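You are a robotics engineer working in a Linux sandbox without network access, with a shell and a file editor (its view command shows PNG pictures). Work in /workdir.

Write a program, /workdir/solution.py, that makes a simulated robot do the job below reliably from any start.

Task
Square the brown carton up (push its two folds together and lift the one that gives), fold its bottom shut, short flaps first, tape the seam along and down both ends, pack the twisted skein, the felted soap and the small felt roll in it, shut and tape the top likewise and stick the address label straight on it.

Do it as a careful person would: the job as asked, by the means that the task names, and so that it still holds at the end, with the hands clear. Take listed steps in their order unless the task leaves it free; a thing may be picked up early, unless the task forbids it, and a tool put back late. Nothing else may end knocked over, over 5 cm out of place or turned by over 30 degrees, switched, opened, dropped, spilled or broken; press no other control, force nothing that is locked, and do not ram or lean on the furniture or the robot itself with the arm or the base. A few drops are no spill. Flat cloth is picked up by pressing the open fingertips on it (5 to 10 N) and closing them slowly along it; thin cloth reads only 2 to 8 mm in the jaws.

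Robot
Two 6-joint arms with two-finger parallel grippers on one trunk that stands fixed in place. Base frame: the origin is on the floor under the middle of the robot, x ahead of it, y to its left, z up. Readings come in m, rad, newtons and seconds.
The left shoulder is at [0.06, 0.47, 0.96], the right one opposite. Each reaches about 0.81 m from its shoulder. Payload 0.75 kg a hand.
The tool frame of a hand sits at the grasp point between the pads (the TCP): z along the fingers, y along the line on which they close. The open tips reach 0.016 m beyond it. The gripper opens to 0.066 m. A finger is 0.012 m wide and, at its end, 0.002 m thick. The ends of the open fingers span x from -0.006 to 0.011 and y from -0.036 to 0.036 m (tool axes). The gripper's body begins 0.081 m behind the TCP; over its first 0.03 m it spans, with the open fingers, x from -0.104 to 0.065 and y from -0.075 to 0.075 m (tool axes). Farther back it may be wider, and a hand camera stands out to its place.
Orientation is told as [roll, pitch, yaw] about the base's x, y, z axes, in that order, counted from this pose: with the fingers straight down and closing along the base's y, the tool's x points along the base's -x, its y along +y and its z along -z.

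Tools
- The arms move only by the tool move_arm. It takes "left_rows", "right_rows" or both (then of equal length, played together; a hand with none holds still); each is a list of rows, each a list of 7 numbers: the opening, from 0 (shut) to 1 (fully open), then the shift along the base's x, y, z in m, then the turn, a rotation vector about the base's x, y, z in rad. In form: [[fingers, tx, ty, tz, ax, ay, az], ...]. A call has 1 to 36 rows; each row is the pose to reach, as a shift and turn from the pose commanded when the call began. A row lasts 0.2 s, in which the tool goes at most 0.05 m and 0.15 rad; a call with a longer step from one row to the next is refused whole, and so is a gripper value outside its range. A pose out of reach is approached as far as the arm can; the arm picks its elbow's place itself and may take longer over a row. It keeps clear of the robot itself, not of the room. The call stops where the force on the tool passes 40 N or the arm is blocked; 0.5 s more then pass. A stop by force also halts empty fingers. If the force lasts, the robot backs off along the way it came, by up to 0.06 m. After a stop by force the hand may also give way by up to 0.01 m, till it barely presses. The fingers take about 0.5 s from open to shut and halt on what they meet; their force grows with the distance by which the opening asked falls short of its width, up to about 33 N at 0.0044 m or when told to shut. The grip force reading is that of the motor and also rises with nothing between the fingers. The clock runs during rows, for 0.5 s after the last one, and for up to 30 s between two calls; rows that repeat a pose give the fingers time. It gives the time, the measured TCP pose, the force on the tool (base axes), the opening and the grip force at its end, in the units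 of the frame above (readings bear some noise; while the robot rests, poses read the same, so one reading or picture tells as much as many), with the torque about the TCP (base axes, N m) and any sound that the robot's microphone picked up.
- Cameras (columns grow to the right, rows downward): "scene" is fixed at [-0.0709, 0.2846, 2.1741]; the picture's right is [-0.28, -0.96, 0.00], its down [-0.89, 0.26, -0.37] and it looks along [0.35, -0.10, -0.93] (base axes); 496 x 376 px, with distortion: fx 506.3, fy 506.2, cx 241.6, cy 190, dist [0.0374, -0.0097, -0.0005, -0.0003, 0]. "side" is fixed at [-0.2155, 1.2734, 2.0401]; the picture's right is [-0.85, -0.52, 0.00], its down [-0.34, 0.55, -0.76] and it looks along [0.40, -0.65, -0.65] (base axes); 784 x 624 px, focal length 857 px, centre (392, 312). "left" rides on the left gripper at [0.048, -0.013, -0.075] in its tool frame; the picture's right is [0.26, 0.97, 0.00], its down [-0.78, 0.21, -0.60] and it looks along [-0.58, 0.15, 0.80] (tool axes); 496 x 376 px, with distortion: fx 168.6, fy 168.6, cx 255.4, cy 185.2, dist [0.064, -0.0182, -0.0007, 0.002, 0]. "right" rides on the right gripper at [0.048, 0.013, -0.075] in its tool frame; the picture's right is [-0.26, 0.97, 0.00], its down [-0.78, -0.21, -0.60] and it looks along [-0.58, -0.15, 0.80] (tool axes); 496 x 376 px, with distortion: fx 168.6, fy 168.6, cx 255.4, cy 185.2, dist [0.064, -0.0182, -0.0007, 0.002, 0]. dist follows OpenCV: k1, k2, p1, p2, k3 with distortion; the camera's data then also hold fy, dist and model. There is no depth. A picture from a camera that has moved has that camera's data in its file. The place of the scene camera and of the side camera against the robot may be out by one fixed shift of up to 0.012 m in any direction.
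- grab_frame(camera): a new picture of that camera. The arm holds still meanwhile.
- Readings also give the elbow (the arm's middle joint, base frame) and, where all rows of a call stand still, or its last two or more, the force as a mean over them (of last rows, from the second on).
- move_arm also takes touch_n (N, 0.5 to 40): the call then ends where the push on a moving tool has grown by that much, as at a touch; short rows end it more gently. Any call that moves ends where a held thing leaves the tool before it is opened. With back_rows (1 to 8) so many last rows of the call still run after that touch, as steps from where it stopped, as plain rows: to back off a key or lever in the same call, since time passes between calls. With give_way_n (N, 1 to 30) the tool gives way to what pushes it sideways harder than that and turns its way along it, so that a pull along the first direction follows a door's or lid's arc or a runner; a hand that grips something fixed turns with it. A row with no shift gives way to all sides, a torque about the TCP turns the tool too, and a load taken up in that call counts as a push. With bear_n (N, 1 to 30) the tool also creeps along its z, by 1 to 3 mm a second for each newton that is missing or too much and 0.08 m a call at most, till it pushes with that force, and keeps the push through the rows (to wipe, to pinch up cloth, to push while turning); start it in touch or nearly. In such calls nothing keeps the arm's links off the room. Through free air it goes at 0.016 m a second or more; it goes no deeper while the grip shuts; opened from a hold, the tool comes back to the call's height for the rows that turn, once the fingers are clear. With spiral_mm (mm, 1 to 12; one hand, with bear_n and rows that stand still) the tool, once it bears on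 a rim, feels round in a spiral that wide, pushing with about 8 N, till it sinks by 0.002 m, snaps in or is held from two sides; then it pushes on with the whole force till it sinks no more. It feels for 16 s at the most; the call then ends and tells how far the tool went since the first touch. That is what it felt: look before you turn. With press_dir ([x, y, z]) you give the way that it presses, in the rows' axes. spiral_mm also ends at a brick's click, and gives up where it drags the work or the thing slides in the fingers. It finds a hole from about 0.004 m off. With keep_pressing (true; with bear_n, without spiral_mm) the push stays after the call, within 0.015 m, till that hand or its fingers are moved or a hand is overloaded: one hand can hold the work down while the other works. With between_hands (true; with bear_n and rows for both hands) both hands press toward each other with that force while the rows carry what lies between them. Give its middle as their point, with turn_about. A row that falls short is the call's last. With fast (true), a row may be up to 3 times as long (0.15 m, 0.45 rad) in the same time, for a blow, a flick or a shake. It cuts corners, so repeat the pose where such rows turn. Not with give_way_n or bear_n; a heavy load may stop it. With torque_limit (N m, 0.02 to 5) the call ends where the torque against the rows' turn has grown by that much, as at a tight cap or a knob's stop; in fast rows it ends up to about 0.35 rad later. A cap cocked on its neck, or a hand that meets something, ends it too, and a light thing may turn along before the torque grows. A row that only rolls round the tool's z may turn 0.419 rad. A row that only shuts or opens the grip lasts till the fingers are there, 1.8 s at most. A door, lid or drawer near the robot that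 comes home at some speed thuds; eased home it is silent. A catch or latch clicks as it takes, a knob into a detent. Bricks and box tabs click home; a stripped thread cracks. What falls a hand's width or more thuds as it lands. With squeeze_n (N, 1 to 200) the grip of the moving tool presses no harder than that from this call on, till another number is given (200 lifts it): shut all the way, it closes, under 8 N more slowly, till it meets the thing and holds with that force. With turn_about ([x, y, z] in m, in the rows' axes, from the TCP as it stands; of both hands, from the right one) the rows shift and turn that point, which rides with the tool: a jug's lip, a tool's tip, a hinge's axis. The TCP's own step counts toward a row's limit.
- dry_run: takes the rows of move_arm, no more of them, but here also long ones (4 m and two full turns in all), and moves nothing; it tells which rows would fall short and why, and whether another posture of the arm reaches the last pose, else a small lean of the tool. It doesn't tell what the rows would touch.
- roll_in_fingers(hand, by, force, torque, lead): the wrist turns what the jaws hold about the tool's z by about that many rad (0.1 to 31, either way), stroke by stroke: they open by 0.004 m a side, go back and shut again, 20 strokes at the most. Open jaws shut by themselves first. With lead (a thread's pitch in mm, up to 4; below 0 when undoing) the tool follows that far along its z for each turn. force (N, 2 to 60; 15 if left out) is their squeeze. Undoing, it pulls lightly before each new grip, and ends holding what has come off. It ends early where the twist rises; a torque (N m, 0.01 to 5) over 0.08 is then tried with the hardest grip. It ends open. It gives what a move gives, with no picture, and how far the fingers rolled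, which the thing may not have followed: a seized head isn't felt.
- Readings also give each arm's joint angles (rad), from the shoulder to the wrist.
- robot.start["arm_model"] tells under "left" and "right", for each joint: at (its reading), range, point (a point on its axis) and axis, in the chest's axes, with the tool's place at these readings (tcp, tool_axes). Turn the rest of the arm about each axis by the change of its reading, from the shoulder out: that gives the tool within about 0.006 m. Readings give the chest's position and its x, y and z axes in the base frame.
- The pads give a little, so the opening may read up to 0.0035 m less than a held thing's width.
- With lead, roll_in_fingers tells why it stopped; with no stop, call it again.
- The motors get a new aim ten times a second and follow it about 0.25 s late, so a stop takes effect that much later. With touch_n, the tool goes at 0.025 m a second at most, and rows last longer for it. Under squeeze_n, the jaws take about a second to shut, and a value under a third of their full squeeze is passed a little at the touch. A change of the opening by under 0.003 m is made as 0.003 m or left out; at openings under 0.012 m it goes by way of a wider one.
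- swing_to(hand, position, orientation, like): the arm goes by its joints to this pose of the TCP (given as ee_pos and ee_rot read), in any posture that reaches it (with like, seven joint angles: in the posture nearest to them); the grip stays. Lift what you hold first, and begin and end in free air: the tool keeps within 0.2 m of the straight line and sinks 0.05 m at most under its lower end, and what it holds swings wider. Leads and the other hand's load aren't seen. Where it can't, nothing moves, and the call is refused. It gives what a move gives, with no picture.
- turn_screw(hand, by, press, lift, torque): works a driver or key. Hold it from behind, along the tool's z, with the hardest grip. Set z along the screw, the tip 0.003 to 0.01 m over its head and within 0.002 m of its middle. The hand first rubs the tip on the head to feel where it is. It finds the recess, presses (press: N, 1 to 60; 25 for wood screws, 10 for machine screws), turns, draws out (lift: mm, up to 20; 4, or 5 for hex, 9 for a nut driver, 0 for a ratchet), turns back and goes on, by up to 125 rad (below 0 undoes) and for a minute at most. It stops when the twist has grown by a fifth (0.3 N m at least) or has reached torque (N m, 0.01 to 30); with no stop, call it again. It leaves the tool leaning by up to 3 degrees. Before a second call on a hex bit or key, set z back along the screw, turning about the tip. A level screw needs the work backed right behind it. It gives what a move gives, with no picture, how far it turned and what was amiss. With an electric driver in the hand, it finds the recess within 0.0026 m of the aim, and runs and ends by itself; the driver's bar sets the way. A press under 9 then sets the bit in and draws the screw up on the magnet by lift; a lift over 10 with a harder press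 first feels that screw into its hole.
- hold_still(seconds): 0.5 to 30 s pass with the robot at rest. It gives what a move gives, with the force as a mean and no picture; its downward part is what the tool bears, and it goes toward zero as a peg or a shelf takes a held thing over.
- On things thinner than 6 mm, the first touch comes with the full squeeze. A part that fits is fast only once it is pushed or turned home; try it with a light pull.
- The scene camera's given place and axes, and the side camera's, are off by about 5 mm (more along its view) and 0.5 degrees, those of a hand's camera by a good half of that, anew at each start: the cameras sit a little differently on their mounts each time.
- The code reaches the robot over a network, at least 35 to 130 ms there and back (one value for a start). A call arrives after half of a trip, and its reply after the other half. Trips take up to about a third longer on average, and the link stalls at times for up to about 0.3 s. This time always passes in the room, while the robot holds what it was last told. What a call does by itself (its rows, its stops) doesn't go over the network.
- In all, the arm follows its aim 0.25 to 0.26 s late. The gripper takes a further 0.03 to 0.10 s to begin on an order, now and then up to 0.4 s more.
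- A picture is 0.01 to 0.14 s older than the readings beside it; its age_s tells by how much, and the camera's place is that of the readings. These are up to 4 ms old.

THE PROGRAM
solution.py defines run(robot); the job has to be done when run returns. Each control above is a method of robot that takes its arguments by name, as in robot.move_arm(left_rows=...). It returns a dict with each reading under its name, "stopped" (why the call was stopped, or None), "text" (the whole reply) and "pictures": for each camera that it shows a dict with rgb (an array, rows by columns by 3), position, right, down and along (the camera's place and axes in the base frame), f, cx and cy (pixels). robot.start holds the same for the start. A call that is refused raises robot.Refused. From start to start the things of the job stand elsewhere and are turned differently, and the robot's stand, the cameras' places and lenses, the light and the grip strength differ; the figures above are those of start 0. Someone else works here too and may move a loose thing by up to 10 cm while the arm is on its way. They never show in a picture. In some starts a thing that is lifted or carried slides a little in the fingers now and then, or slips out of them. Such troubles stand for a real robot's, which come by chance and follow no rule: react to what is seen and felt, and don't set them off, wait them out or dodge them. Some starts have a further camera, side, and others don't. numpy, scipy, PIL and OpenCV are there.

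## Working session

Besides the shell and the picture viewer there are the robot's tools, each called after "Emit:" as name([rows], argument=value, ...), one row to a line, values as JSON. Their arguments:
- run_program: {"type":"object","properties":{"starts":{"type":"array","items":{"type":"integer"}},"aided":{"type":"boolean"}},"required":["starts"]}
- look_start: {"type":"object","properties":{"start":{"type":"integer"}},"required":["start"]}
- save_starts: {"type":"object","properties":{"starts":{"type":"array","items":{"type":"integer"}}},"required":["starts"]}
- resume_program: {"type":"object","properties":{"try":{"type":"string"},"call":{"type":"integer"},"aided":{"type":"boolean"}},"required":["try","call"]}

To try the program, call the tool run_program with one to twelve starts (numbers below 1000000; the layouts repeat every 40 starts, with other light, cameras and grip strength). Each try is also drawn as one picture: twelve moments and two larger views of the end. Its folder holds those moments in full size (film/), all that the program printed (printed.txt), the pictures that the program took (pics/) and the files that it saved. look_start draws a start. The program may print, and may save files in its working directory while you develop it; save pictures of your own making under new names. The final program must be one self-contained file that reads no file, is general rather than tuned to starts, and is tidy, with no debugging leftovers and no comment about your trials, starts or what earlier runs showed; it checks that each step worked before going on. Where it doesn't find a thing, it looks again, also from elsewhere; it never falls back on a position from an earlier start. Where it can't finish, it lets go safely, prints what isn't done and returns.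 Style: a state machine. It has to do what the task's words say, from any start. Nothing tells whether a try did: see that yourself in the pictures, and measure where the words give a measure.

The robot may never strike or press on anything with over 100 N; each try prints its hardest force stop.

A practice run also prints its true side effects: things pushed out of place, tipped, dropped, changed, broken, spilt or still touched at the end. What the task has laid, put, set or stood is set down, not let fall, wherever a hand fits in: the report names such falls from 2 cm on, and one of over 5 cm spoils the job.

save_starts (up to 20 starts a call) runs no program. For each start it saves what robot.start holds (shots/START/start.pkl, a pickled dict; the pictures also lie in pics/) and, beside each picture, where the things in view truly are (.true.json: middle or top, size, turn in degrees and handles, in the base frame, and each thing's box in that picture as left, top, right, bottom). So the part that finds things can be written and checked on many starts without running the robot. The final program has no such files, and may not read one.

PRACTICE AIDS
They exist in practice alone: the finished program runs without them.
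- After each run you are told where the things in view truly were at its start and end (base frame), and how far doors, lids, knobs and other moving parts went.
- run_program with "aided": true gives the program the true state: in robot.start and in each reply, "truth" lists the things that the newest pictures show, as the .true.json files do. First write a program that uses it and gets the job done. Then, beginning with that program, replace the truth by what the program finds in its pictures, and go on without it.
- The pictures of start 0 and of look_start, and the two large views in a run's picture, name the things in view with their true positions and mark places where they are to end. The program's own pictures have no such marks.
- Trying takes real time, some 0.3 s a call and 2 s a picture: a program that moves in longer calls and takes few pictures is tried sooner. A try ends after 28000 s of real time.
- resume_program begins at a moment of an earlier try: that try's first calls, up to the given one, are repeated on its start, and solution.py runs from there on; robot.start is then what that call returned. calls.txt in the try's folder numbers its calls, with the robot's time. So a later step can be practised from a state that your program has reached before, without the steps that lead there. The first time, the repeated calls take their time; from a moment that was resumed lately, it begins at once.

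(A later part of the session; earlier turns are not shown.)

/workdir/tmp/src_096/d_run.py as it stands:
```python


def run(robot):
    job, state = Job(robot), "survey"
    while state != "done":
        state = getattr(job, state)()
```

```bash
cd /workdir; tail -c +29001 dev/src/c_job.py | head -c 29000
```

```text
            self.carry(arm, place)
        self.go({arm: (None, None, None, -4 * Z)})
        self.watch(self.hands.other(arm))

    def push_short(self, flap, angles, aside, tilt, grip, force):
        """The way of two fingertips on a short flap, so far to the left of its middle."""
        inward, left = self.carton.crease(flap)[2], heading(self.carton.yaw + 90)
        axes = lean(azimuth(inward), tilt)
        arc = [tip_at(self.carton.on_flap(flap, angle, 0.05, 0.003) + aside * left, axes, grip, force * (cos(angle) * inward - sin(angle) * Z))
               for angle in angles]
        return [(arc[0][0] - 0.06 * inward + 0.02 * Z, axes, grip, NONE), (arc[0][0] - 0.025 * inward, axes)] + arc

    def true_up(self):
        """Take a short flap in each hand, and bring the walls square while the carton slides to lie between the arms."""
        after, grasps = Carton(self.carton.pose, *self.berth(-80, 0.02)), {}

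        def onward(flap, *grasp):
            stages = [Carton(after.pose, *numbers) for numbers in np.linspace(self.carton.numbers[:4], after.numbers[:4], 5)]
            return [stage.pinched(flap, 0, *grasp) for stage in stages] + [after.pinched(flap, 8, *grasp)]

        for arm, flap, side in ((self.L, NEAR, -1), (self.R, FAR, 1)):
            options = [(0.02 * abs(tilt - 10), *grasp, flap, *grasp) for tilt in (-10, 0, 10, 20, 30, 42)
                       for grasp in [(0.025 * side, tilt * side, 90 - 90 * side)]]
            _, *grasps[arm] = self.pinch(arm, flap, options, lambda p, R, *grasp: onward(*grasp))
            if arm is self.L and self.carton.yaw > -32:
                self.carry(arm, after.numbers[:3])
                self.watch(self.R)
        ways = {arm: onward(*grasp) for arm, grasp in grasps.items()}
        after.flaps[:] = self.carton.flaps
        self.expect(after)
        self.go({arm: [(*pose, None, -1.5 * Z) for pose in way] for arm, way in ways.items()}, step=0.012)
        self.hands.jaws(ways, 0.45, NONE)

    def fold_short(self):
        """Push both short flaps in at once, so that the pushes cancel."""
        def push(flap):
            inward, way = carton.crease(flap)[2], []
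            for angle in range(0, 101, 10):
                axes = rot(np.cross(inward, Z), ramp(angle, 0, 60, 5, 25)) @ lean(carton.yaw + 90, 10)
                point = carton.on_flap(flap, angle, 0.052, 0.002) + 0.025 * heading(carton.yaw + 90)
                way.append(tip_at(point + 0.015 * axes[:, 1] * np.sign(axes[:, 1] @ inward), axes, 0.45,
                                  ramp(angle, 0, 30, 0, 4) * (cos(angle) * inward - sin(angle) * Z)))
            return way

        fresh = max(self.carton.flaps[[FAR, NEAR]]) < 14
        if fresh:
            self.true_up()
        carton = self.carton
        ways = {self.L: push(NEAR), self.R: push(FAR)}
        if not fresh:
            self.hands.travel({arm: (way[0][0] + 0.05 * Z, *way[0][1:]) for arm, way in ways.items()})
            self.confirm()
        self.go(ways, step=0.01)
        carton.flaps[[FAR, NEAR]] = 60, 100
        self.leave_flap(self.R, FAR)
        self.watch(flaps=[FAR])
        if carton.flaps[FAR] > 40:
            return "crease_far"
        self.leave_flap(self.L, NEAR)
        self.inspect()
        return "spread"

    def leave_flap(self, arm, flap):
        inward = self.carton.crease(flap)[2]
        self.go({arm: [(arm.aim[0] + up * Z - out * inward, None, None, NONE) for up, out in ((0.055, 0.03), (0.1, 0.1))]}, step=0.02)

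    def crease_far(self):
        """Pinch the far flap well down toward its wall, so that it stays shut by itself."""
        R, carton = self.R, self.carton
        middle, _, inward, _ = carton.crease(FAR)

        def press(tilt):
            return [tip_at(middle + (inside - 0.036) * inward + 0.028 * heading(carton.yaw + 90) + z * Z, lean(carton.yaw + 90, tilt), 1)
                    for inside, z in ((0.03, 0.11), (0.035, 0.05), (0.046, 0.015), (0.046, -0.006), (0.042, -0.028))]

        way = press(*self.hands.enter(R, [(0.02 * tilt, tilt) for tilt in (6, 12, 18, 26)], press, ["carton"]))
        self.go({R: way[1]}, free=True)
        self.go({R: way[2:]}, step=0.01)
        self.go({R: [(R.aim[0] - 0.002 * inward, None, grip) for grip in (0.8, 0.6, 0.4)]})
        self.hands.jaws([R], 0.19 if self.visits["crease_far"] == 1 else 0)
        self.hands.jaws([R], 1)
        self.go({R: way[0]}, step=0.02)
        self.leave_flap(self.L, NEAR)
        carton.flaps[[FAR, NEAR]] = 100, 60
        return self.inspect()

    def fold_near(self):
        """Slide the carton to where it is taped; there one finger keeps the near flap down and the other backs the left wall."""
        L, R = self.L, self.R
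        if self.carton.flaps[RIGHT] <= HALF_SHUT:
            self.hold(R, -0.035, self.taping_berth())
        carton, seam, left = self.carton, heading(self.carton.yaw), heading(self.carton.yaw + 90)
        way = self.push_short(NEAR, np.linspace(25, 102, 7), 0.077, 35, 1, 2.5)
        self.hands.travel({L: (way[0][0] - 0.02 * seam, *way[0][1:])})
        self.go({L: (way[1][0] - 0.02 * seam,)}, free=True)
        self.go({L: way[2:] + [(way[-1][0] - 0.033 * (1 - grip) * left, None, grip) for grip in (0.85, 0.7, 0.55, 0.44)]}, step=0.01)
        carton.flaps[NEAR] = 100
        self.let_go(R)
        self.watch(R, flaps=[NEAR])
        if carton.flaps[NEAR] < 60 or norm(L.tip - carton.on_flap(NEAR, 100, 0.05) - 0.0585 * left) > 0.02:
            raise Trouble("the near flap has not gone down")
        return "fold_right"

    def fold_right(self):
        """Fold the right long flap over the short ones, pushing against the left hand."""
        L, R, carton = self.L, self.R, self.carton
        inward, angles = carton.crease(RIGHT)[2], np.linspace(min(0.0, carton.flaps[RIGHT]), 90, 10)

        def push(skew, tilt, roll):
            axes = lean(azimuth(inward) + skew, tilt, roll)
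            shift = -0.038 * heading(carton.yaw) - 0.034 * axes[:, 1] * np.sign(axes[2, 1])
            arc = [tip_at(carton.on_flap(RIGHT, angle, ramp(angle, 45, 90, 0.056, 0.045), 0.004) + shift, axes, 1,
                          5 * cos(angle) * inward - np.interp(angle, [0, 45, 90], [2, 5, 12]) * Z) for angle in angles]
            return [(arc[0][0] - 0.05 * inward + 0.02 * Z, axes, 1), (arc[0][0] - 0.03 * inward, axes)] + arc

        options = [(0.02 * abs(skew) + 0.02 * abs(tilt - 45), skew, tilt, roll) for skew in (0, 12, 24) for tilt in (35, 45, 55) for roll in (90, -90)]
        way = push(*self.hands.enter(R, options, push))
        self.go({R: way[1]}, free=True)
        self.go({R: way[2:], L: [(None, None, None, -4.5 * cos(angle) * inward - 2.5 * Z) for angle in angles]}, step=0.012)
        if R.p[2] > R.aim[0][2] + 0.012:
            self.go({R: way[-3:] + way[-1:] * 8}, step=0.006)
        carton.flaps[RIGHT], before = 90, carton.numbers.copy()
        self.watch()
        if R.p[2] > R.aim[0][2] + 0.012 or apart(before, carton.numbers) > 0.03:
            raise Trouble("the right flap has not gone down")
        return "fold_left"

    def fold_left(self):
        """Fold the left long flap, and hold both long flaps down with the left hand."""
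        L, R, carton = self.L, self.R, self.carton
        inward, axes = carton.crease(LEFT)[2], lean(carton.yaw, 35)

        def straddle(angle):
            grip = ramp(angle, 60, 90, 1, 0.8)
            point = carton.on_flap(LEFT, angle, ramp(angle, 0, 90, 0.055, 0.048), 0.0025) - 0.07 * heading(carton.yaw)
            return tip_at(point + 0.033 * grip * inward, axes, grip,
                          ramp(angle, 0, 20, 0, 6) * cos(angle) * inward - np.interp(angle, [0, 60, 90], [0, 6, 16]) * Z)

        way = [straddle(angle) for angle in (0, 10, 20, 30, 45, 55, 65, 75, 85, 90) if angle > min(carton.flaps[LEFT], 90) - 15]
        if carton.flaps[LEFT] > HALF_SHUT:
            self.hands.travel({L: (way[0][0] + 0.04 * Z, axes, 1)})
        else:
            self.go({L: [(L.aim[0] + 0.025 * Z - 0.004 * inward, None, None, NONE), (L.aim[0] + 0.05 * Z - 0.006 * inward, axes, 1)]}, step=0.015)
        self.go({L: way}, step=0.01)
        self.go({R: [(R.p + 0.03 * Z, None, None, NONE), (R.p + 0.08 * Z + 0.06 * inward,)]})
        carton.flaps[:] = 90
        self.watch(R, flaps=[LEFT, RIGHT])
        if min(carton.flaps[[LEFT, RIGHT]]) < 40 or L.tip[2] > carton.top[2] + 0.009:
            raise Trouble("the long flaps have not gone down")
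        return "take_gun"

    # ------------------------------------------------------------ taping

    def to_handle(self, tilt, skew):
        """The way down to the tape gun's handle."""
        place = self.places["gun"]
        p, axes = level(place, TABLE + 0.029) + rot(Z, place[2]) @ HANDLE, lean(place[2] + skew, tilt, 180)
        return [(p + z * Z, axes, 1) for z in (0.13, 0.04, 0)]

    def seat_cost(self, seat):
        return self.R.rate(self.taping(seat))[0]

    def take_gun(self):
        R = self.R
        options = [(self.seat_cost(gun_seat(tilt)) + 0.04 * abs(skew), tilt, skew) for tilt in range(25, 41, 5) for skew in (-6, -3, 0, 3, 6)]
        way = self.reach_for(R, "gun", options, self.to_handle)
        self.go({R: way[2]}, step=0.012)
        self.hands.jaws([R], 0)
        if not 0.018 < R.width < 0.026:
            self.let_go(R)
            return "take_gun"
        self.taken(R, "gun", way)
        self.seat = gun_seat(math.degrees(math.acos(-R.R[2, 2])))
        self.go({R: (*way[0][:2], None, GUN_WEIGHT)}, step=0.015)
        return "right_gun"

    def right_gun(self):
        """A gun that has sagged in the fingers shortens the reach: it is set right against the carton's side."""
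        R, right = self.R, heading(self.carton.yaw - 90)
        best = min(map(gun_seat, range(25, 46, 5)), key=self.seat_cost)

        def way(x, pitch):
            poses = [(self.gun_pose(seat, x, z, pitch), off) for seat, z, off in
                     ((self.seat, 0.04, 0.14), (self.seat, -0.025, 0.125), (self.seat, -0.025, 0.103), (best, -0.025, 0.1), (best, -0.02, 0.125), (best, 0.05, 0.125))]
            return [(p + off * right, *more) for (p, *more), off in poses]

        options = [(3 * abs(x - 0.04), x, pitch) for x in (0.0, 0.04, 0.08) for pitch in (-70, -90, -110, -130)]
        self.seat_gun()
        chosen = self.hands.enter(R, options, way)
        for _ in range(3):
            self.seat_gun()
            if self.seat_cost(self.seat) < self.seat_cost(best) + 0.35 or self.seat[1][2, 0] < best[1][2, 0] + 0.07:
                break
            self.go({R: way(*chosen)}, step=0.012, swing=0.06)
        return "tape"

    def seat_gun(self):
        """Look how the gun sits in the right hand."""
        if self.R.width < 0.012:
            raise Trouble("the tape gun is not in the hand")
        seat, share = find_held_gun(self.eyes.look(self.R), self.R.p, self.R.R)
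        origin, axes = self.seat = seat if share > 0.72 else self.seat
        self.R.load = np.array([(*(origin + axes @ part), radius) for part, radius in
                                ((HUB, 0.058), (ROLLER - 0.02 * X, 0.035), (HANDLE - 0.09 * X, 0.018))])

    @property
    def roller(self):
        return self.seat[0] + self.seat[1] @ ROLLER

    @property
    def roller_at(self):
        """Where the roller is, from the middle of the carton's top and in its axes."""
        return (self.R.p + self.R.R @ self.roller - self.carton.top) @ rot(Z, self.carton.yaw)

    def gun_pose(self, seat, x, z, pitch, forward=0.0, down=0.0):
        seam = heading(self.carton.yaw)
        nose, side = sin(pitch) * Z - cos(pitch) * seam, np.cross(seam, Z)
        axes = np.column_stack([nose, np.cross(side, nose), side]) @ seat[1].T
        return self.carton.top + x * seam + z * Z - axes @ (seat[0] + seat[1] @ ROLLER), axes, None, GUN_WEIGHT + forward * seam - down * Z

    def taping(self, seat):
        return [self.gun_pose(seat, *point) for point in sum(TO_THE_WALL + UP_THE_WALL + ONTO_THE_TOP + ALONG_THE_TOP + DOWN_THE_WALL, [])]

    def seat_under(self, push=0.0):
        """The gun twists in the fingers as it is pushed against a wall: its seat once that push has dropped to this."""
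        now = self.R.push @ heading(self.carton.yaw)
        back = rot(Z, azimuth(self.seat[1][:, 0]) * (min(push / now, 1.0) - 1 if abs(now) > 1 else 0.0))
        return back @ self.seat[0], back @ self.seat[1]

    def roll_tape(self, stretches, *axes):
        """Lead the roller, steering it sideways and along these axes. Gives the number of rips heard as the tape unrolls."""
        self.hands.heard = ""
        for stretch in stretches:
            self.seat_gun()
            self.go({self.R: [self.gun_pose(self.seat_under(*point[3:4]), *point) for point in stretch]}, step=0.007)
            for axis in (heading(self.carton.yaw + 90), *axes):
                self.R.steer(axis, self.roller)
        return self.hands.heard.count("rip")

    def start_tape(self):
        """Press the roller on the far wall, harder and harder till the tape takes, and roll it up. Tells whether it took."""
        self.roll_tape(TO_THE_WALL)
        for effort in EFFORTS:
            foot, climb = harder(UP_THE_WALL, effort)
            if self.roll_tape([foot]):
                break
        return self.roll_tape([climb] + ONTO_THE_TOP) >= 2

    def end_tape(self):
        """Roll down the near wall; again and harder where the tape does not take or the roller rides up over the edge."""
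        for effort in EFFORTS:
            rips = 0
            for stretch in harder(DOWN_THE_WALL, effort):
                rips += self.roll_tape([stretch], Z)
                x, _, z = self.roller_at
                if x > -0.105 and z > -0.008:
                    break
            if rips >= 2 and z < -0.025:
                return True
        return False

    def tear_tape(self):
        """Tip the gun onto its blade and lift it off, as far as the wrist can follow."""
        R, (x, _, z) = self.R, self.roller_at
        for less in (0, 12, 24, 36):
            way = [self.gun_pose(self.seat, 1.3 * x, z + 0.015, ramp(x, -0.12, 0.12, -130 - less / 2, -95)),
                   self.gun_pose(self.seat, 1.25 * x, z + 0.14, -110 + less * np.sign(x))]
            if R.strain(self.hands.sample(R, [R.aim] + way), R.aim_q) < 2:
                break
        self.go({R: way}, step=0.012)

    def steady(self):
        """Press the shut carton down with the left hand, beside the seam."""
        inward = self.carton.crease(LEFT)[2]

        def press(roll):
            point, axes = self.carton.top - 0.047 * inward + 0.015 * heading(self.carton.yaw), lean(azimuth(inward), 45, roll)
            return [tip_at(point + 0.05 * Z - 0.02 * inward, axes, 0, NONE), tip_at(point + 0.012 * Z, axes), tip_at(point, axes, 0, -12 * Z)]

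        way = press(*self.hands.enter(self.L, [(0.0, roll) for roll in (90, -90)], press))
        self.go({self.L: way[1]}, free=True)
        self.go({self.L: way[2]}, step=0.006)

    def tape(self):
        """Roll tape up the far wall, along the seam and down the near wall, and tear it off over the blade.

        The left hand holds the flaps down till the tape does, and then steps aside.
        """
        L, R, left = self.L, self.R, heading(self.carton.yaw + 90)
        self.hands.enter(R, [(0.0,)], lambda: self.taping(self.seat), ["carton", "hand"])
        laid = self.start_tape()
        if laid and L.grip:
            self.go({L: [(L.p + 0.04 * Z, None, None, NONE), (L.p + 0.05 * Z + 0.1 * left,)]}, step=0.02)
            self.steady()
        laid = laid and self.roll_tape(ALONG_THE_TOP) >= 4 and self.end_tape()
        self.tear_tape()
        if not laid and self.visits["tape"] % 2:
            return "right_gun"
        self.go({L: [(L.p + 0.03 * Z, None, None, NONE), (L.p + 0.06 * Z + 0.08 * left, None, 1)]}, step=0.02)
        return "put_gun"

    def put_gun(self):
        self.seat_gun()
        self.put_back(self.R)
        return "check_tape"

    def check_tape(self):
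        """Look at the seam and at both end walls; where tape is missing, another strip is laid."""
        carton = self.carton
        self.watch(self.L, self.R, flaps=[LEFT, RIGHT])
        self.hands.travel({arm: self.lookout(arm, carton.top - 0.04 * Z, bearing, 33, 0.26) for arm, bearing in ((self.L, 125), (self.R, 62))})
        shown = carton.tape_shown(self.eyes.look_all())
        if (shown[np.isfinite(shown)] < 0.22).any():
            return "shove" if self.astray else "fold_left"
        self.taped.add(carton.pose)
        self.visits.clear()
        carton.flaps[:] = 90
        return self.next_step()

    # ------------------------------------------------------------ turning the carton over

    def heave(self, after, along, squeeze, heights, options):
        """Take the carton between both hands and move it into another pose. Options: dislike, spin and slant of a hand."""
        carton = self.carton

        def way(arm, spin, slant):
            inward = heading(carton.yaw - 90 * arm.side)
            axes = rot(heading(carton.yaw + 90), -spin) @ lean(azimuth(inward), 90 - slant)
            p = tip_at(carton.middle + along * heading(carton.yaw) - 0.0735 * inward + 0.009 * Z, axes)[0]
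            poses = self.swing(p, axes, after, heights, -1)
            pushes = [squeeze * heading(yaw - 90 * arm.side) for yaw in np.linspace(carton.yaw, after.yaw, len(poses))]
            end, last, out = poses[-1][0] + (after.lift - 0.003 - heights[-1]) * Z, poses[-1][1], -unit(pushes[-1])
            return ([(p - 0.05 * inward + 0.05 * Z, axes, 0.7, NONE), (p - 0.025 * inward, axes), (p - 0.003 * inward, axes), (p, axes, 0.7, pushes[0])]
                    + [(*pose, None, push) for pose, push in zip(poses, pushes)]
                    + [(end, last), (end, last, None, NONE), (end + 0.03 * out, last), (end + 0.05 * out + 0.07 * Z, last)])

        ways = {}
        for arm in (self.L, self.R):
            ways[arm] = way(arm, *self.hands.enter(arm, options, lambda *chosen: way(arm, *chosen), ["carton", "hand"]))
        self.confirm()
        self.go({arm: poses[1] for arm, poses in ways.items()}, free=True)
        self.expect(after)
        for part, step in ((slice(2, 4), 0.01), (slice(4, -4), 0.02), (slice(-4, -1), 0.008), (slice(-1, None), 0.03)):
            self.go({arm: poses[part] for arm, poses in ways.items()}, step=step)
        return self.inspect()

    def shove(self):
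        """Bring a carton whose flaps give no hold any more back to where it is taped."""
        after = self.carton.at(self.taping_berth())
        return self.heave(after, -0.01, 6, [after.lift + 0.003] * 4, [(0.02 * abs(slant - 40), 0, slant) for slant in (30, 40, 55)])

    def tip_over(self):
        """Turn the carton onto its far end."""
        options = [(0.03 * abs(slant - 7), spin, slant) for spin in (30, 45, 65, 85) for slant in (3, 7, 12)]
        return self.heave(Carton("on end", *self.berth(0, 0.05)), -0.05, 10, (0.138, 0.162, 0.176, 0.179, 0.171, 0.153, 0.125), options)

    def set_upright(self):
        """Take the left flap and stand the carton on its taped bottom."""
        goals = {yaw: Carton("upright", *self.berth(yaw, self.packing_y)) for yaw in (-20, -10, 0, 10)}

        def onward(p, R, yaw):
            return self.swing(p, R, goals[yaw], (0.109, 0.135, 0.145, 0.142, 0.13, 0.112, 0.088, 0.052))

        options = [(0.01 * abs(tilt - 40) + 0.01 * abs(yaw + 20), 0.015, -tilt, roll, yaw)
                   for tilt in (20, 30, 40) for roll in (0, 180) for yaw in goals]
        way, yaw = self.pinch(self.L, LEFT, options, onward)
        self.set_down(self.L, way, goals[yaw])
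        self.let_go(self.L)
        return self.inspect()

    # ------------------------------------------------------------ packing

    def both_sides(self, way_for):
        """Lead each hand along its way for the long flap on its side, both at once, so that their pushes cancel."""
        ways, options = {}, [(0.01 * abs(tilt - 15), tilt, roll) for tilt in (5, 15, 25, 35, 45) for roll in (0, 180)]
        for arm, flap in ((self.L, LEFT), (self.R, RIGHT)):
            ways[arm] = way_for(flap, *self.hands.enter(arm, options, lambda *chosen: way_for(flap, *chosen), ["carton", "hand"]))
        self.confirm()
        self.go({arm: way[1] for arm, way in ways.items()}, free=True)
        self.go({arm: way[2:-1] for arm, way in ways.items()}, step=0.01)
        self.go({arm: way[-1] for arm, way in ways.items()})

    def spread(self):
        """Bend both long flaps outward, so that a hand fits between them, or else a short flap."""
        carton, limit = self.carton, -80 if self.to_pack else -20

        def bend(flap, tilt, roll):
            inward = carton.crease(flap)[2]
            axes = rot(np.cross(inward, Z), 20) @ lean(carton.yaw, tilt, roll)
            finger = 0.033 * axes[:, 1] * np.sign(axes[:, 1] @ inward)
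            arc = [tip_at(carton.on_flap(flap, angle, 0.046, -0.002) - finger, axes, 1, 6 * (sin(angle) * Z - cos(angle) * inward))
                   for angle in np.linspace(carton.flaps[flap], limit, 7)]
            return ([(arc[0][0] + 0.02 * inward + z * Z, axes, 1, NONE) for z in (0.07, 0)] + arc
                    + [(arc[1][0] + 0.008 * inward + z * Z, axes, 1, NONE) for z in (0.005, 0.07)])

        self.both_sides(bend)
        carton.flaps[[LEFT, RIGHT]] = limit / 2
        return self.inspect()

    def look_inside(self):
        """Note which things lie in the carton."""
        carton = self.carton
        self.hands.travel({self.L: tip_at(carton.middle + 0.15 * Z - 0.01 * heading(carton.yaw), lean(carton.yaw - 10, 14, 180), 1)})
        view = self.eyes.look(self.L)
        floor = level(carton.middle, TABLE + 0.035) + np.array([rot(Z, carton.yaw) @ vec(x, y, 0) for x in np.linspace(-0.1, 0.1, 41)
                                                                for y in np.linspace(-0.065, 0.065, 27)])
        self.packed |= {name for name in ITEMS if (view.shows(PARTS[name][0][0], floor) > 0).sum() > 15}

    def grasp(self, name):
        """Shut the left hand on a thing to pack; tells whether it holds it."""
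        L, (length, width, _) = self.L, SIZES[name]

        def take(turned, tilt):
            place, grip = self.places[name], min(1.0, (width + 0.022) / JAWS)
            return [tip_at(level(place, TABLE + z), lean(place[2] + turned, tilt), grip, NONE) for z in (0.11, 0.05, 0.007)]

        way = self.reach_for(L, name, [(0.03 * abs(tilt - 4), turned, tilt) for turned in (0, 180) for tilt in (-8, 4, 14)], take)
        self.hands.settle(L, within=0.002)
        self.go({L: way[2]}, step=0.01)
        self.hands.jaws([L], 0)
        if not width - 0.014 < L.width < width + 0.005:
            self.hands.jaws([L], 1)
            self.go({L: way[0]})
            return False
        self.taken(L, name, way)
        L.load = np.array([(k * (length / 2 - 0.015), 0, 0.004, 0.028) for k in (-1, 0, 1)])
        return True

    def pick(self):
        """Take up the next thing that is not in the carton."""
        self.look_inside()
        if not self.to_pack:
            return self.inspect()
        if not self.grasp(self.to_pack[0]):
            return "pick"
        self.go({self.L: (self.L.aim[0] + 0.173 * Z,)}, step=0.015)
        return "stow"

    def stow(self):
        """Lay the thing into the carton: two go side by side, the third in the groove between them."""
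        L, carton, name = self.L, self.carton, self.L.holds
        along, aside, high = ITEMS[name]
        bed, seam = level(carton.middle) + rot(Z, carton.yaw) @ vec(along, aside, 0), heading(carton.yaw)
        shaft = [tip_at(bed + k * (0.007 + along) * -seam + z * Z, rot(seam, 410 * aside * slant) @ lean(carton.yaw, tilt))
                 for k, z, slant, tilt in ((1, 0.215, 0, 22), (1, 0.14, 0, 14), (1, 0.09, 1, 10), (0, high + 0.01, 1, 2), (0, high, 1, 2))]
        self.hands.travel({L: shaft[0]})
        self.confirm()
        self.go({L: shaft[1:3]}, step=0.02, free=True)
        self.go({L: shaft[3:]}, step=0.012)
        self.hands.lower(L, high - 0.015)
        self.hands.jaws([L], min(1.0, (SIZES[name][1] + 0.009) / JAWS))
        self.go({L: [(L.aim[0] + 0.035 * Z,)] + shaft[2::-1]}, step=0.015)
        return "pick"

    def gather(self):
        """Bend both long flaps in, so that they spring back upright."""
        carton = self.carton

        def bend(flap, tilt, roll):
            inward = carton.crease(flap)[2]
            axes = rot(np.cross(inward, Z), 24) @ lean(carton.yaw, tilt, roll)
            arc = [tip_at(carton.on_flap(flap, angle, 0.048, 0.004) + min(0.0, 0.03 * sin(angle)) * inward, axes, 0, 4 * inward)
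                   for angle in np.linspace(carton.flaps[flap], -8 - 0.55 * carton.flaps[flap], 7)]
            return ([(arc[0][0] - 0.015 * inward + z * Z, axes, 0, NONE) for z in (0.07, 0)] + arc
                    + [(arc[-1][0] - 0.05 * inward, axes, 0, NONE), (arc[-1][0] - 0.06 * inward + 0.07 * Z, axes)])

        self.both_sides(bend)
        carton.flaps[[LEFT, RIGHT]] = AJAR
        return self.inspect()

    # ------------------------------------------------------------ labelling

    def laying(self, toward, axes):
        """The way that sets the hanging end of the label on the carton and lowers the rest after it."""
        end = self.carton.top + 0.052 * heading(toward) - 0.024 * heading(self.carton.yaw + 90)
        return [tip_at(end - 0.092 * cos(angle) * heading(toward) + (0.095 * sin(angle) + up) * Z, rot(Z, toward) @ axes)
                for angle, up in ((45, 0.035), (45, 0), (30, 0), (15, 0), (4, 0))]

    def label_on_top(self):
        """The place of the label on the carton, if it lies there."""
        views = [self.eyes.look(arm) for arm in (self.L, self.R) if not arm.holds] + [self.eyes.look()]
        place, score = spot("label", views, self.carton.top, 0.06, self.carton.top[2] - PARTS["label"][0][1])
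        return place if score > 0.5 and not self.R.holds else None

    def take_label(self):
        """Pinch the label's free edge and peel it off the dispenser."""
        R = self.R
        if R.holds:
            return "stick_label"

        def peel(skew, roll, turned):
            place, axes = self.places["label"], lean(0, 55, roll) @ rot(Y, skew)
            edge, back = level(place, TABLE + 0.079) - self.label_bite * heading(place[2]), -rot(Z, place[2]) @ unit(level(axes[:, 2], 0) + 0.3 * X)
            way = [tip_at(edge + far * back + up * Z, rot(Z, place[2]) @ axes, 0.7) for far, up in ((0.06, 0.05), (0.04, 0), (0, 0), (0.01, 0.09))]
            return way + self.laying(self.carton.yaw + turned, axes)

        options = [(0.0003 * skew ** 2, skew, roll, turned) for skew in range(-60, 61, 15) for roll in (90, -90) for turned in (0, 180)]
        way = self.reach_for(R, "label", options, peel)
        self.hands.settle(R)
        off, share = label_offset(self.eyes.look(R), self.places["label"])
        self.go({R: (way[2][0] + off * (share > 0.55),)}, step=0.008)
        self.hands.settle(R, within=0.002)
        self.hands.jaws([R], 0)
        R.holds, R.load, self.label_grip = "label", np.array([(0, 0, 0.075, 0.05)]), rot(Z, -self.places["label"][2]) @ R.R
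        caught = R.width > 0.0025
        if not caught:
            self.go({R: way[3]}, step=0.008)
            off, share = label_offset(self.eyes.look(R), self.places["label"])
            if R.width > 0.00015 or share < 0.68 or norm(off) > 0.015:
                return "stick_label"
        self.label_bite += 0.005 if caught else -0.004
        self.let_go(R)
        return "take_label"

    def reach_top(self, points):
        """Travel with the left hand to above the carton; gives the way of its fingertips down onto each point and up again."""
        def dabs(tilt, roll):
            return [tip_at(point + z * Z, lean(self.carton.yaw - 90, tilt, roll), 0.6, push * Z)
                    for point in points for z, push in ((0.025, 0), (0, -6), (0.025, 0))]

        return dabs(*self.hands.enter(self.L, [(0.02 * tilt, tilt, roll) for tilt in (15, 25, 35, 45) for roll in (0, 180)], dabs))

    def stick_label(self):
        """Lay the label along the seam, and hold it down while the right fingers slide off it."""
        L, R, carton = self.L, self.R, self.carton
        toward, = self.hands.enter(R, [(0.0, carton.yaw + turned) for turned in (0, 180)], lambda toward: self.laying(toward, self.label_grip))
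        ahead, left = heading(toward), heading(carton.yaw + 90)
        self.hands.settle(R)
        self.confirm()
        self.go({R: self.laying(toward, self.label_grip)[1:]}, step=0.006)
        way = self.reach_top([carton.top + 0.022 * ahead - 0.014 * left])
        self.go({L: way[1]}, step=0.005)
        self.hands.jaws([R], 0.15)
        self.go({R: (R.aim[0] - 0.04 * ahead,)}, step=0.004)
        self.go({R: (R.aim[0] - 0.02 * ahead - 0.08 * left + 0.05 * 
```

```bash
cd /workdir; tail -c +58001 dev/src/c_job.py; cat dev/src/d_run.py; wc dev/src/*.py
```

```text
Z,), L: way[2]})
        return self.inspect()

    def press_label(self):
        """Press the label on all over, and see that it lies straight."""
        L, place = self.L, self.label_on_top()
        if place is not None:
            points = [level(place, self.carton.top[2]) + rot(Z, place[2]) @ vec(x, y, 0)
                      for x, y in ((-0.025, 0.02), (-0.025, -0.02), (0.025, -0.02), (0.025, 0.02))]
            self.go({L: self.reach_top(points)}, step=0.008)
        self.watch(L, self.R)
        place = self.label_on_top()
        if place is None:
            return "take_label"
        self.labelled = abs(wrap(place[2] - self.carton.yaw, 180)) < 8
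        return "done" if self.labelled else "give_up"


def run(robot):
    job, state = Job(robot), "survey"
    while state != "done":
        state = job.step(state)
   528   3039  23731 dev/src/a_base.py
   559   4041  31150 dev/src/b_eyes.py
  1065   7450  58725 dev/src/c_job.py
     6     14    115 dev/src/d_run.py
    16    131    984 dev/src/t1.py
    23    212   1443 dev/src/x1.py
    17    110    809 dev/src/x2.py
     9     44    333 dev/src/x3.py
   193   1485  12040 dev/src/z_dbg.py
  2416  16526 129330 total
```

```bash
cd /workdir; head -c 16000 dev/src/b_eyes.py
```

```text
# ---------------------------------------------------------------- pictures

CARD = vec(170, 136, 99)
# Lowest and highest hue, saturation and brightness, once the carton has been made to look like CARD.
COLOURS = {"purple": ((240, 0.22, 30), (325, 1, 300)), "pink": ((335, 0.3, 120), (376, 1, 400)),
           "green": ((80, 0.28, 45), (140, 1, 300)), "teal": ((152, 0.34, 55), (200, 1, 300)),
           "white": ((0, 0, 150), (360, 0.17, 600)), "card": ((18, 0.25, 25), (46, 0.85, 260))}
# Parts of things: colour, height, middle, half sizes, corner radius, and half the width of a paper band round it.
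PARTS = {"skein": [("purple", 0.018, (0, 0), (0.075, 0.018), 0.016, 0.018)],
         "roll": [("green", 0.019, (0, 0), (0.065, 0.019), 0.004, 0.018)],
         "soap": [("pink", 0.016, (0, 0), (0.041, 0.027), 0.018, 0.012)],
         "gun": [("teal", 0.054, (0.04, 0.0085), (0.037, 0.037), 0.037, 0), ("teal", 0.029, (-0.093, -0.018), (0.06, 0.012), 0.004, 0)],
         "label": [("white", 0.075, (0, 0), (0.057, 0.038), 0, 0)]}


class View:
    """One picture, with the place of its camera."""

    def __init__(self, picture, camera, arm=None, gain=1.0):
        self.rgb, self.camera, self.arm, self.gain = np.ascontiguousarray(picture["rgb"]), camera, arm, gain
        self.given = np.array(picture["position"], float), np.column_stack([picture[k] for k in ("right", "down", "along")])
        self.K = np.array([[picture["f"], 0, picture["cx"]], [0, picture.get("fy", picture["f"]), picture["cy"]], [0, 0, 1]])
        self.dist = np.array(picture.get("dist", np.zeros(5)), float)
        if arm:
            self.raw, self.model = arm.raw, arm.fk(arm.raw[2])[:2]
        smooth = cv2.GaussianBlur(self.rgb.astype(np.float32), (0, 0), 0.8)
        self.log = np.log(smooth + 10)
        bright, dull = smooth.max(axis=2), smooth.min(axis=2)
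        grey = ((bright < 115) & (bright - dull < 0.18 * bright + 5)).astype(np.uint8)
        self.robot = cv2.dilate(cv2.morphologyEx(grey, cv2.MORPH_OPEN, np.ones((4, 4))), np.ones((5, 5)))
        self.position, self.axes = self.given
        self.responses = {}

    def place(self, mount):
        """Correct the camera's place for its mount (turn, shift) and for the offsets of the arm that bears it."""
        position, axes = self.given
        position, axes = position + axes @ mount[3:], axes @ turn(mount[:3])
        if self.arm:
            (p, _, q), (p0, R0) = self.raw, self.model
            p1, R1 = self.arm.pose(q + self.arm.offset)
            position, axes = p + p1 - p0 + R1 @ R0.T @ (position - p), R1 @ R0.T @ axes
        self.position, self.axes = position, axes
        return self

    def project(self, points):
        local = (points - self.position) @ self.axes
        depth = np.maximum(local[..., 2], 1e-6)
        x, y = local[..., 0] / depth, local[..., 1] / depth
        k1, k2, p1, p2, k3 = self.dist
        r2 = np.minimum(x * x + y * y, 4.0)
        scale = 1 + r2 * (k1 + r2 * (k2 + r2 * k3))
        u = (x * scale + 2 * p1 * x * y + p2 * (r2 + 2 * x * x)) * self.K[0, 0] + self.K[0, 2]
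        v = (y * scale + 2 * p2 * x * y + p1 * (r2 + 2 * y * y)) * self.K[1, 1] + self.K[1, 2]
        return np.where((r2 < 4.0)[..., None], np.stack([u, v], axis=-1), -1e3)

    def bearings(self, pixels):
        """Directions in the camera's own axes."""
        flat = cv2.undistortPoints(np.asarray(pixels, float).reshape(-1, 1, 2), self.K, self.dist)[:, 0]
        return units(np.column_stack([flat, np.ones(len(flat))]))

    def on_plane(self, pixels, z):
        rays = self.bearings(pixels) @ self.axes.T
        return self.position + rays * ((z - self.position[2]) / np.minimum(rays[:, 2:], -1e-3))

    @staticmethod
    def at(image, pixels, outside=0):
        column, row = np.rint(pixels[..., 0]).astype(int), np.rint(pixels[..., 1]).astype(int)
        inside = (column > 1) & (row > 1) & (column < image.shape[1] - 2) & (row < image.shape[0] - 2)
        values = image[row * inside, column * inside]
        values[~inside] = outside
        return values

    def clear(self, pixels):
        return self.at(self.robot, pixels, 1) == 0

    def mask(self, colour):
        """Which pixels have this colour; dark print counts as part of white paper."""
        hsv = cv2.cvtColor((cv2.GaussianBlur(self.rgb, (0, 0), 0.6) * self.gain).astype(np.float32), cv2.COLOR_RGB2HSV)
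        low, high = COLOURS[colour]
        hsv[..., 0] = (hsv[..., 0] - low[0]) % 360 + low[0]
        mask = ((hsv >= low) & (hsv <= high)).all(axis=2).astype(np.uint8)
        if colour == "white":
            cv2.drawContours(mask, cv2.findContours(mask, cv2.RETR_EXTERNAL, cv2.CHAIN_APPROX_SIMPLE)[0], -1, 1, -1)
        return mask

    def shows(self, colour, points):
        """1 where points have this colour, -1 where they have another, 0 where they can't be seen."""
        pixels = self.project(points)
        return np.where(self.at(self.mask(colour), pixels) > 0, 1.0, -1.0 * self.clear(pixels))

    def sees(self, points, panels):
        """Which points no panel (corner and two sides) hides."""
        seen = np.ones(len(points), bool)
        away = np.linalg.norm(points - self.position, axis=1)
        for corner, a, b in panels:
            inverse = np.linalg.inv(np.column_stack([a, b, np.cross(a, b)]))
            eye, ray = inverse @ (self.position - corner), (points - self.position) @ inverse.T
            k = -eye[2] / np.where(np.abs(ray[:, 2]) < 1e-9, 1e-9, ray[:, 2])
            hit = eye[:2] + k[:, None] * ray[:, :2]
            seen &= ~((k > 0) & ((1 - k) * away > 0.008) & (np.abs(hit - 0.5) < 0.51).all(axis=1))
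        return seen

    def across(self, points, tangents):
        """Pixels of points on edges, and the directions across these edges."""
        pixels = self.project(points)
        along = units(self.project(points + 0.001 * tangents) - pixels)
        return pixels, along[..., ::-1] * [1, -1]

    def edges(self, shape, window):
        """For the shape's points that show an edge within the window: their numbers and the planes that hold the edges."""
        points, tangents, panels = shape
        pixels, normals = self.across(points, tangents)
        which = np.flatnonzero(self.clear(pixels) & self.sees(points, panels))
        if not len(which):
            return which, np.zeros((0, 3)), 0
        pixels, normals = pixels[which], normals[which]
        width = np.clip(window * self.K[0, 0] / np.linalg.norm(points[which] - self.position, axis=1), 1.2, 9.0)[:, None]
        steps = np.arange(-16, 16.1, 0.5)
        line = (pixels[:, None] + steps[:, None] * normals[:, None]).astype(np.float32)
        profile = cv2.remap(self.log, line[..., 0], line[..., 1], cv2.INTER_LINEAR, borderMode=cv2.BORDER_REPLICATE)
        slope = np.linalg.norm(np.gradient(profile, axis=1), axis=2) * self.clear(line)
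        weight = np.minimum(slope, 0.12) * np.exp(-0.5 * (steps / width) ** 2)
        found = weight.max(axis=1) > 0.018
        off = (weight ** 4 @ steps) / ((weight ** 4).sum(axis=1) + 1e-20)
        spot, along = pixels + off[:, None] * normals, normals[:, ::-1] * [1, -1]
        return which[found], units(np.cross(self.bearings(spot), self.bearings(spot + along)))[found], len(which)

    def gaps(self, points, planes):
        """How far points lie off the planes of their edges, in units of the expected error."""
        local = (points - self.position) @ self.axes
        return (local * planes).sum(axis=1) / (0.0008 + 0.3 * np.linalg.norm(local, axis=1) / self.K[0, 0])

    def response(self, spread):
        """For six directions, how much of an edge lies within so many pixels, over what is usual around."""
        if spread in self.responses:
            return self.responses[spread]
        gx, gy = (cv2.Sobel(self.log, -1, *order, scale=0.125) for order in ((1, 0), (0, 1)))
        slopes = [np.linalg.norm(gx * cos(a) + gy * sin(a), axis=2) for a in range(0, 180, 30)]
        size = 2 * int(spread) + 1
        maps = []
        for k, slope in enumerate(slopes):
            edge = np.clip((slope - slopes[k - 3] - 0.008) / 0.05, 0, 1) * (self.robot == 0)
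            edge = cv2.GaussianBlur(cv2.dilate(edge.astype(np.float32), np.ones((size, size))), (0, 0), 0.5 + 0.5 * spread)
            maps.append((edge - cv2.blur(edge, (8 * size + 9,) * 2)) * (self.robot == 0))
        return self.responses.setdefault(spread, np.stack(maps, axis=-1))

    def match(self, response, points, tangents):
        """The response at points on edges."""
        pixels, normals = self.across(points, tangents)
        bins = np.rint(np.arctan2(normals[..., 1], normals[..., 0]) / math.radians(30)).astype(int) % 6
        return np.take_along_axis(self.at(response, pixels), bins[..., None], axis=-1)[..., 0]


def soften(residuals, scale):
    """Residuals whose squares grow only slowly beyond the scale, so that strays count little."""
    return scale * np.sign(residuals) * np.sqrt(np.log1p((residuals / scale) ** 2))


def outline(lines, panels=()):
    """A shape: points along lines (start, end, number of points), their directions, and the panels that may hide them."""
    points = [a + np.outer((np.arange(n) + 0.5) / n, b - a) for a, b, n in lines]
    return np.vstack(points), np.vstack([np.tile(unit(b - a), (n, 1)) for a, b, n in lines]), list(panels)


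def moved(shape, t, R):
    points, tangents, panels = shape
    return points @ R.T + t, tangents @ R.T, [(R @ c + t, R @ a, R @ b) for c, a, b in panels]


def placed(shape, x, y, yaw):
    return moved(shape, vec(x, y, TABLE), rot(Z, yaw))


def search(shape, views, guess, span, turn_span, step):
    """The places (x, y, yaw) on the table around a guess where a shape meets most edges, the best first."""
    offsets = np.arange(-span, span + 1e-6, step)
    shifts = np.array([(dx, dy, 0) for dx in offsets for dy in offsets])
    yaws = guess[2] + np.arange(-turn_span, turn_span + 1e-6, 400 * step)
    scores = np.zeros((len(yaws), len(shifts)))
    for view in views:
        response = view.response(min(4, int(0.6 * step * view.K[0, 0] / norm(view.position - level(guess)))))
        for k, yaw in enumerate(yaws):
            points, tangents, panels = placed(shape, *guess[:2], yaw)
            seen = np.flatnonzero(view.sees(points, panels))[::2]
            scores[k] += view.match(response, points[seen] + shifts[:, None], tangents[seen]).sum(axis=1)
    peaks = []
    for flat in np.argsort(-scores, axis=None)[:300]:
        k, i = divmod(flat, len(shifts))
        peak = vec(guess[0] + shifts[i, 0], guess[1] + shifts[i, 1], yaws[k])
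        if all(norm((peak - other) * vec(1, 1, 0.002)) > 2.5 * step for other in peaks):
            peaks.append(peak)
    return peaks[:3]


def refine(shape_of, start, spread, views, windows=(0.007, 0.004, 0.003, 0.002), play=0.0):
    """Fit the numbers of a shape to the edges in the views, whose cameras may be out of place by some play.

    Also gives the share of its visible points that lie on an edge.
    """
    y, share = np.zeros(len(start) + 3 * len(views) * bool(play)), 0.0

    def split(y):
        shifts = play * y[len(start):].reshape(-1, 3) if play else np.zeros((len(views), 3))
        return start + y[:len(start)] * spread, shifts

    def gaps(y):
        numbers, shifts = split(y)
        points = shape_of(numbers)[0]
        return np.concatenate([view.gaps(points[which] + shift, planes) for view, shift, (which, planes, _) in zip(views, shifts, found)])

    for window in windows:
        shape = shape_of(split(y)[0])
        found = [view.edges(moved(shape, shift, np.eye(3)), window) for view, shift in zip(views, split(y)[1])]
        y = least_squares(lambda y: np.r_[soften(gaps(y), 1.5), 2 * y], y, max_nfev=5).x
        share = (np.abs(gaps(y)) < 1.5).sum() / (sum(f[2] for f in found) + 20)
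    return split(y)[0], share


def stencil(part, yaw, cell, size):
    """Weights on a grid: 1 on the turned part, -1 in a margin round it."""
    _, _, middle, half, radius, band = part
    steps = cell * np.arange(-size, size + 1)
    local = np.abs(np.stack(np.meshgrid(steps, steps, indexing="ij"), axis=-1) @ rot(Z, yaw)[:2, :2] - middle)
    out = local - half + radius
    gap = np.linalg.norm(np.maximum(out, 0), axis=2) + np.minimum(out.max(axis=2), 0) - radius
    weight = np.interp(gap, [-0.004, 0.004, 0.009, 0.013], [1, -1, -1, 0])
    return (weight * (local[..., 0] >= band)).astype(np.float32)


def spot(name, views, guess, span, base=TABLE):
    """The place (x, y, yaw) of a thing within a span of a guess, by its colours; and how well it shows."""
    parts = PARTS[name]
    radius = max(norm(np.abs(part[2]) + part[3]) for part in parts) + 0.013
    place, yaws = vec(*guess[:2], 0), np.arange(-90, 90, 7.5)
    for cell, span in ((0.005, span), (0.002, 0.016)):
        size, reach = round(radius / cell), round(span / cell)
        steps = cell * np.arange(-size - reach, size + reach + 1)
        grid = np.stack(np.meshgrid(place[0] + steps, place[1] + steps, [base], indexing="ij"), axis=-1)[:, :, 0]
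        scores, whole = 0.0, 0.0
        for part in parts:
            shown = np.array([view.shows(part[0], grid + part[1] * Z) for view in views])
            seen = np.abs(shown).sum(axis=0)
            evidence = ((shown.sum(axis=0) + seen) / (2 * seen + 1e-6) - 0.3 * (seen > 0)).astype(np.float32)
            stencils = [stencil(part, place[2] + yaw, cell, size) for yaw in yaws]
            scores = scores + np.array([cv2.matchTemplate(evidence, s, cv2.TM_CCORR) for s in stencils])
            whole += (stencils[0] * ((stencils[0] > 0) - 0.3)).sum()
        weight = np.maximum(0.0, scores - scores.max() + (1e-6 if cell > 0.002 else 0.04) * whole)
        shifts = steps[size:-size]
        place += [np.sum(weight * axis) / weight.sum() for axis in (shifts[:, None], shifts, yaws[:, None, None])]
        yaws = np.arange(-15, 15.1, 1.5)
    return place, scores.max() / whole


def label_offset(view, place):
    """How far the label on its dispenser lies off this place as one near view has it, and how well it shows."""
    _, height, _, half, *_ = PARTS["label"][0]
    corners = [vec(a * half[0], b * half[1], height) for a, b in ((1, 1), (1, -1), (-1, -1), (-1, 1))]
    shape = outline([(corners[k - 1], corners[k], 20) for k in range(4)])
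    view.robot[:] = 0
    off, share = refine(lambda x: moved(shape, level(place) + x[:3], rot(Z, place[2] + x[3])), np.zeros(4), (0.03, 0.03, 0.03, 8),
                        [view], (0.008, 0.005, 0.003, 0.002, 0.002))
    return off[:3], share


def flat_carton():
    """The flat carton about the middle of its lower long wall; x runs from its left fold to its right fold."""
    lines = [(vec(-0.105, -0.05, 0.004), vec(-0.105, 0.05, 0.004), 8), (vec(0.245, -0.05, 0.008), vec(0.245, 0.05, 0.008), 8)]
    for k in (1, -1):
        for (x0, y0), (x1, y1), z, n in (((-0.1, 0.1215), (0.03, 0.1215), 0.002, 10), ((0.04, 0.1215), (0.24, 0.1215), 0.011, 16),
                                         ((-0.1015, 0.055), (-0.1015, 0.115), 0.004, 6), ((0.035, 0.055), (0.035, 0.115), 0.01, 6),
                                         ((0.2415, 0.055), (0.2415, 0.115), 0.008, 6)):
            lines.append((vec(x0, k * y0, z), vec(x1, k * y1, z), n))
    return outline(lines)


def find_flat(views, guess, span, turn_span):
    """The place of the flat carton, and how well it shows."""
    flat = flat_carton()
    best = sorted(views, key=lambda v: -v.clear(v.project(placed(flat, *guess)[0])).sum())[:5]
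    return max((refine(lambda x: placed(flat, *x), peak, (0.02, 0.02, 5), views)
                for peak in search(flat, best, guess, span, turn_span, 0.012)), key=lambda fit: fit[1])


FAR, LEFT, NEAR, RIGHT = range(4)
FLAPS = LEFT, RIGHT, FAR, NEAR


class Carton:
    """The squared carton. Its numbers: x, y, heading of the far end, shear, and the angles of the upper flaps."""

    # How it is turned from standing, how high the middle of its
```

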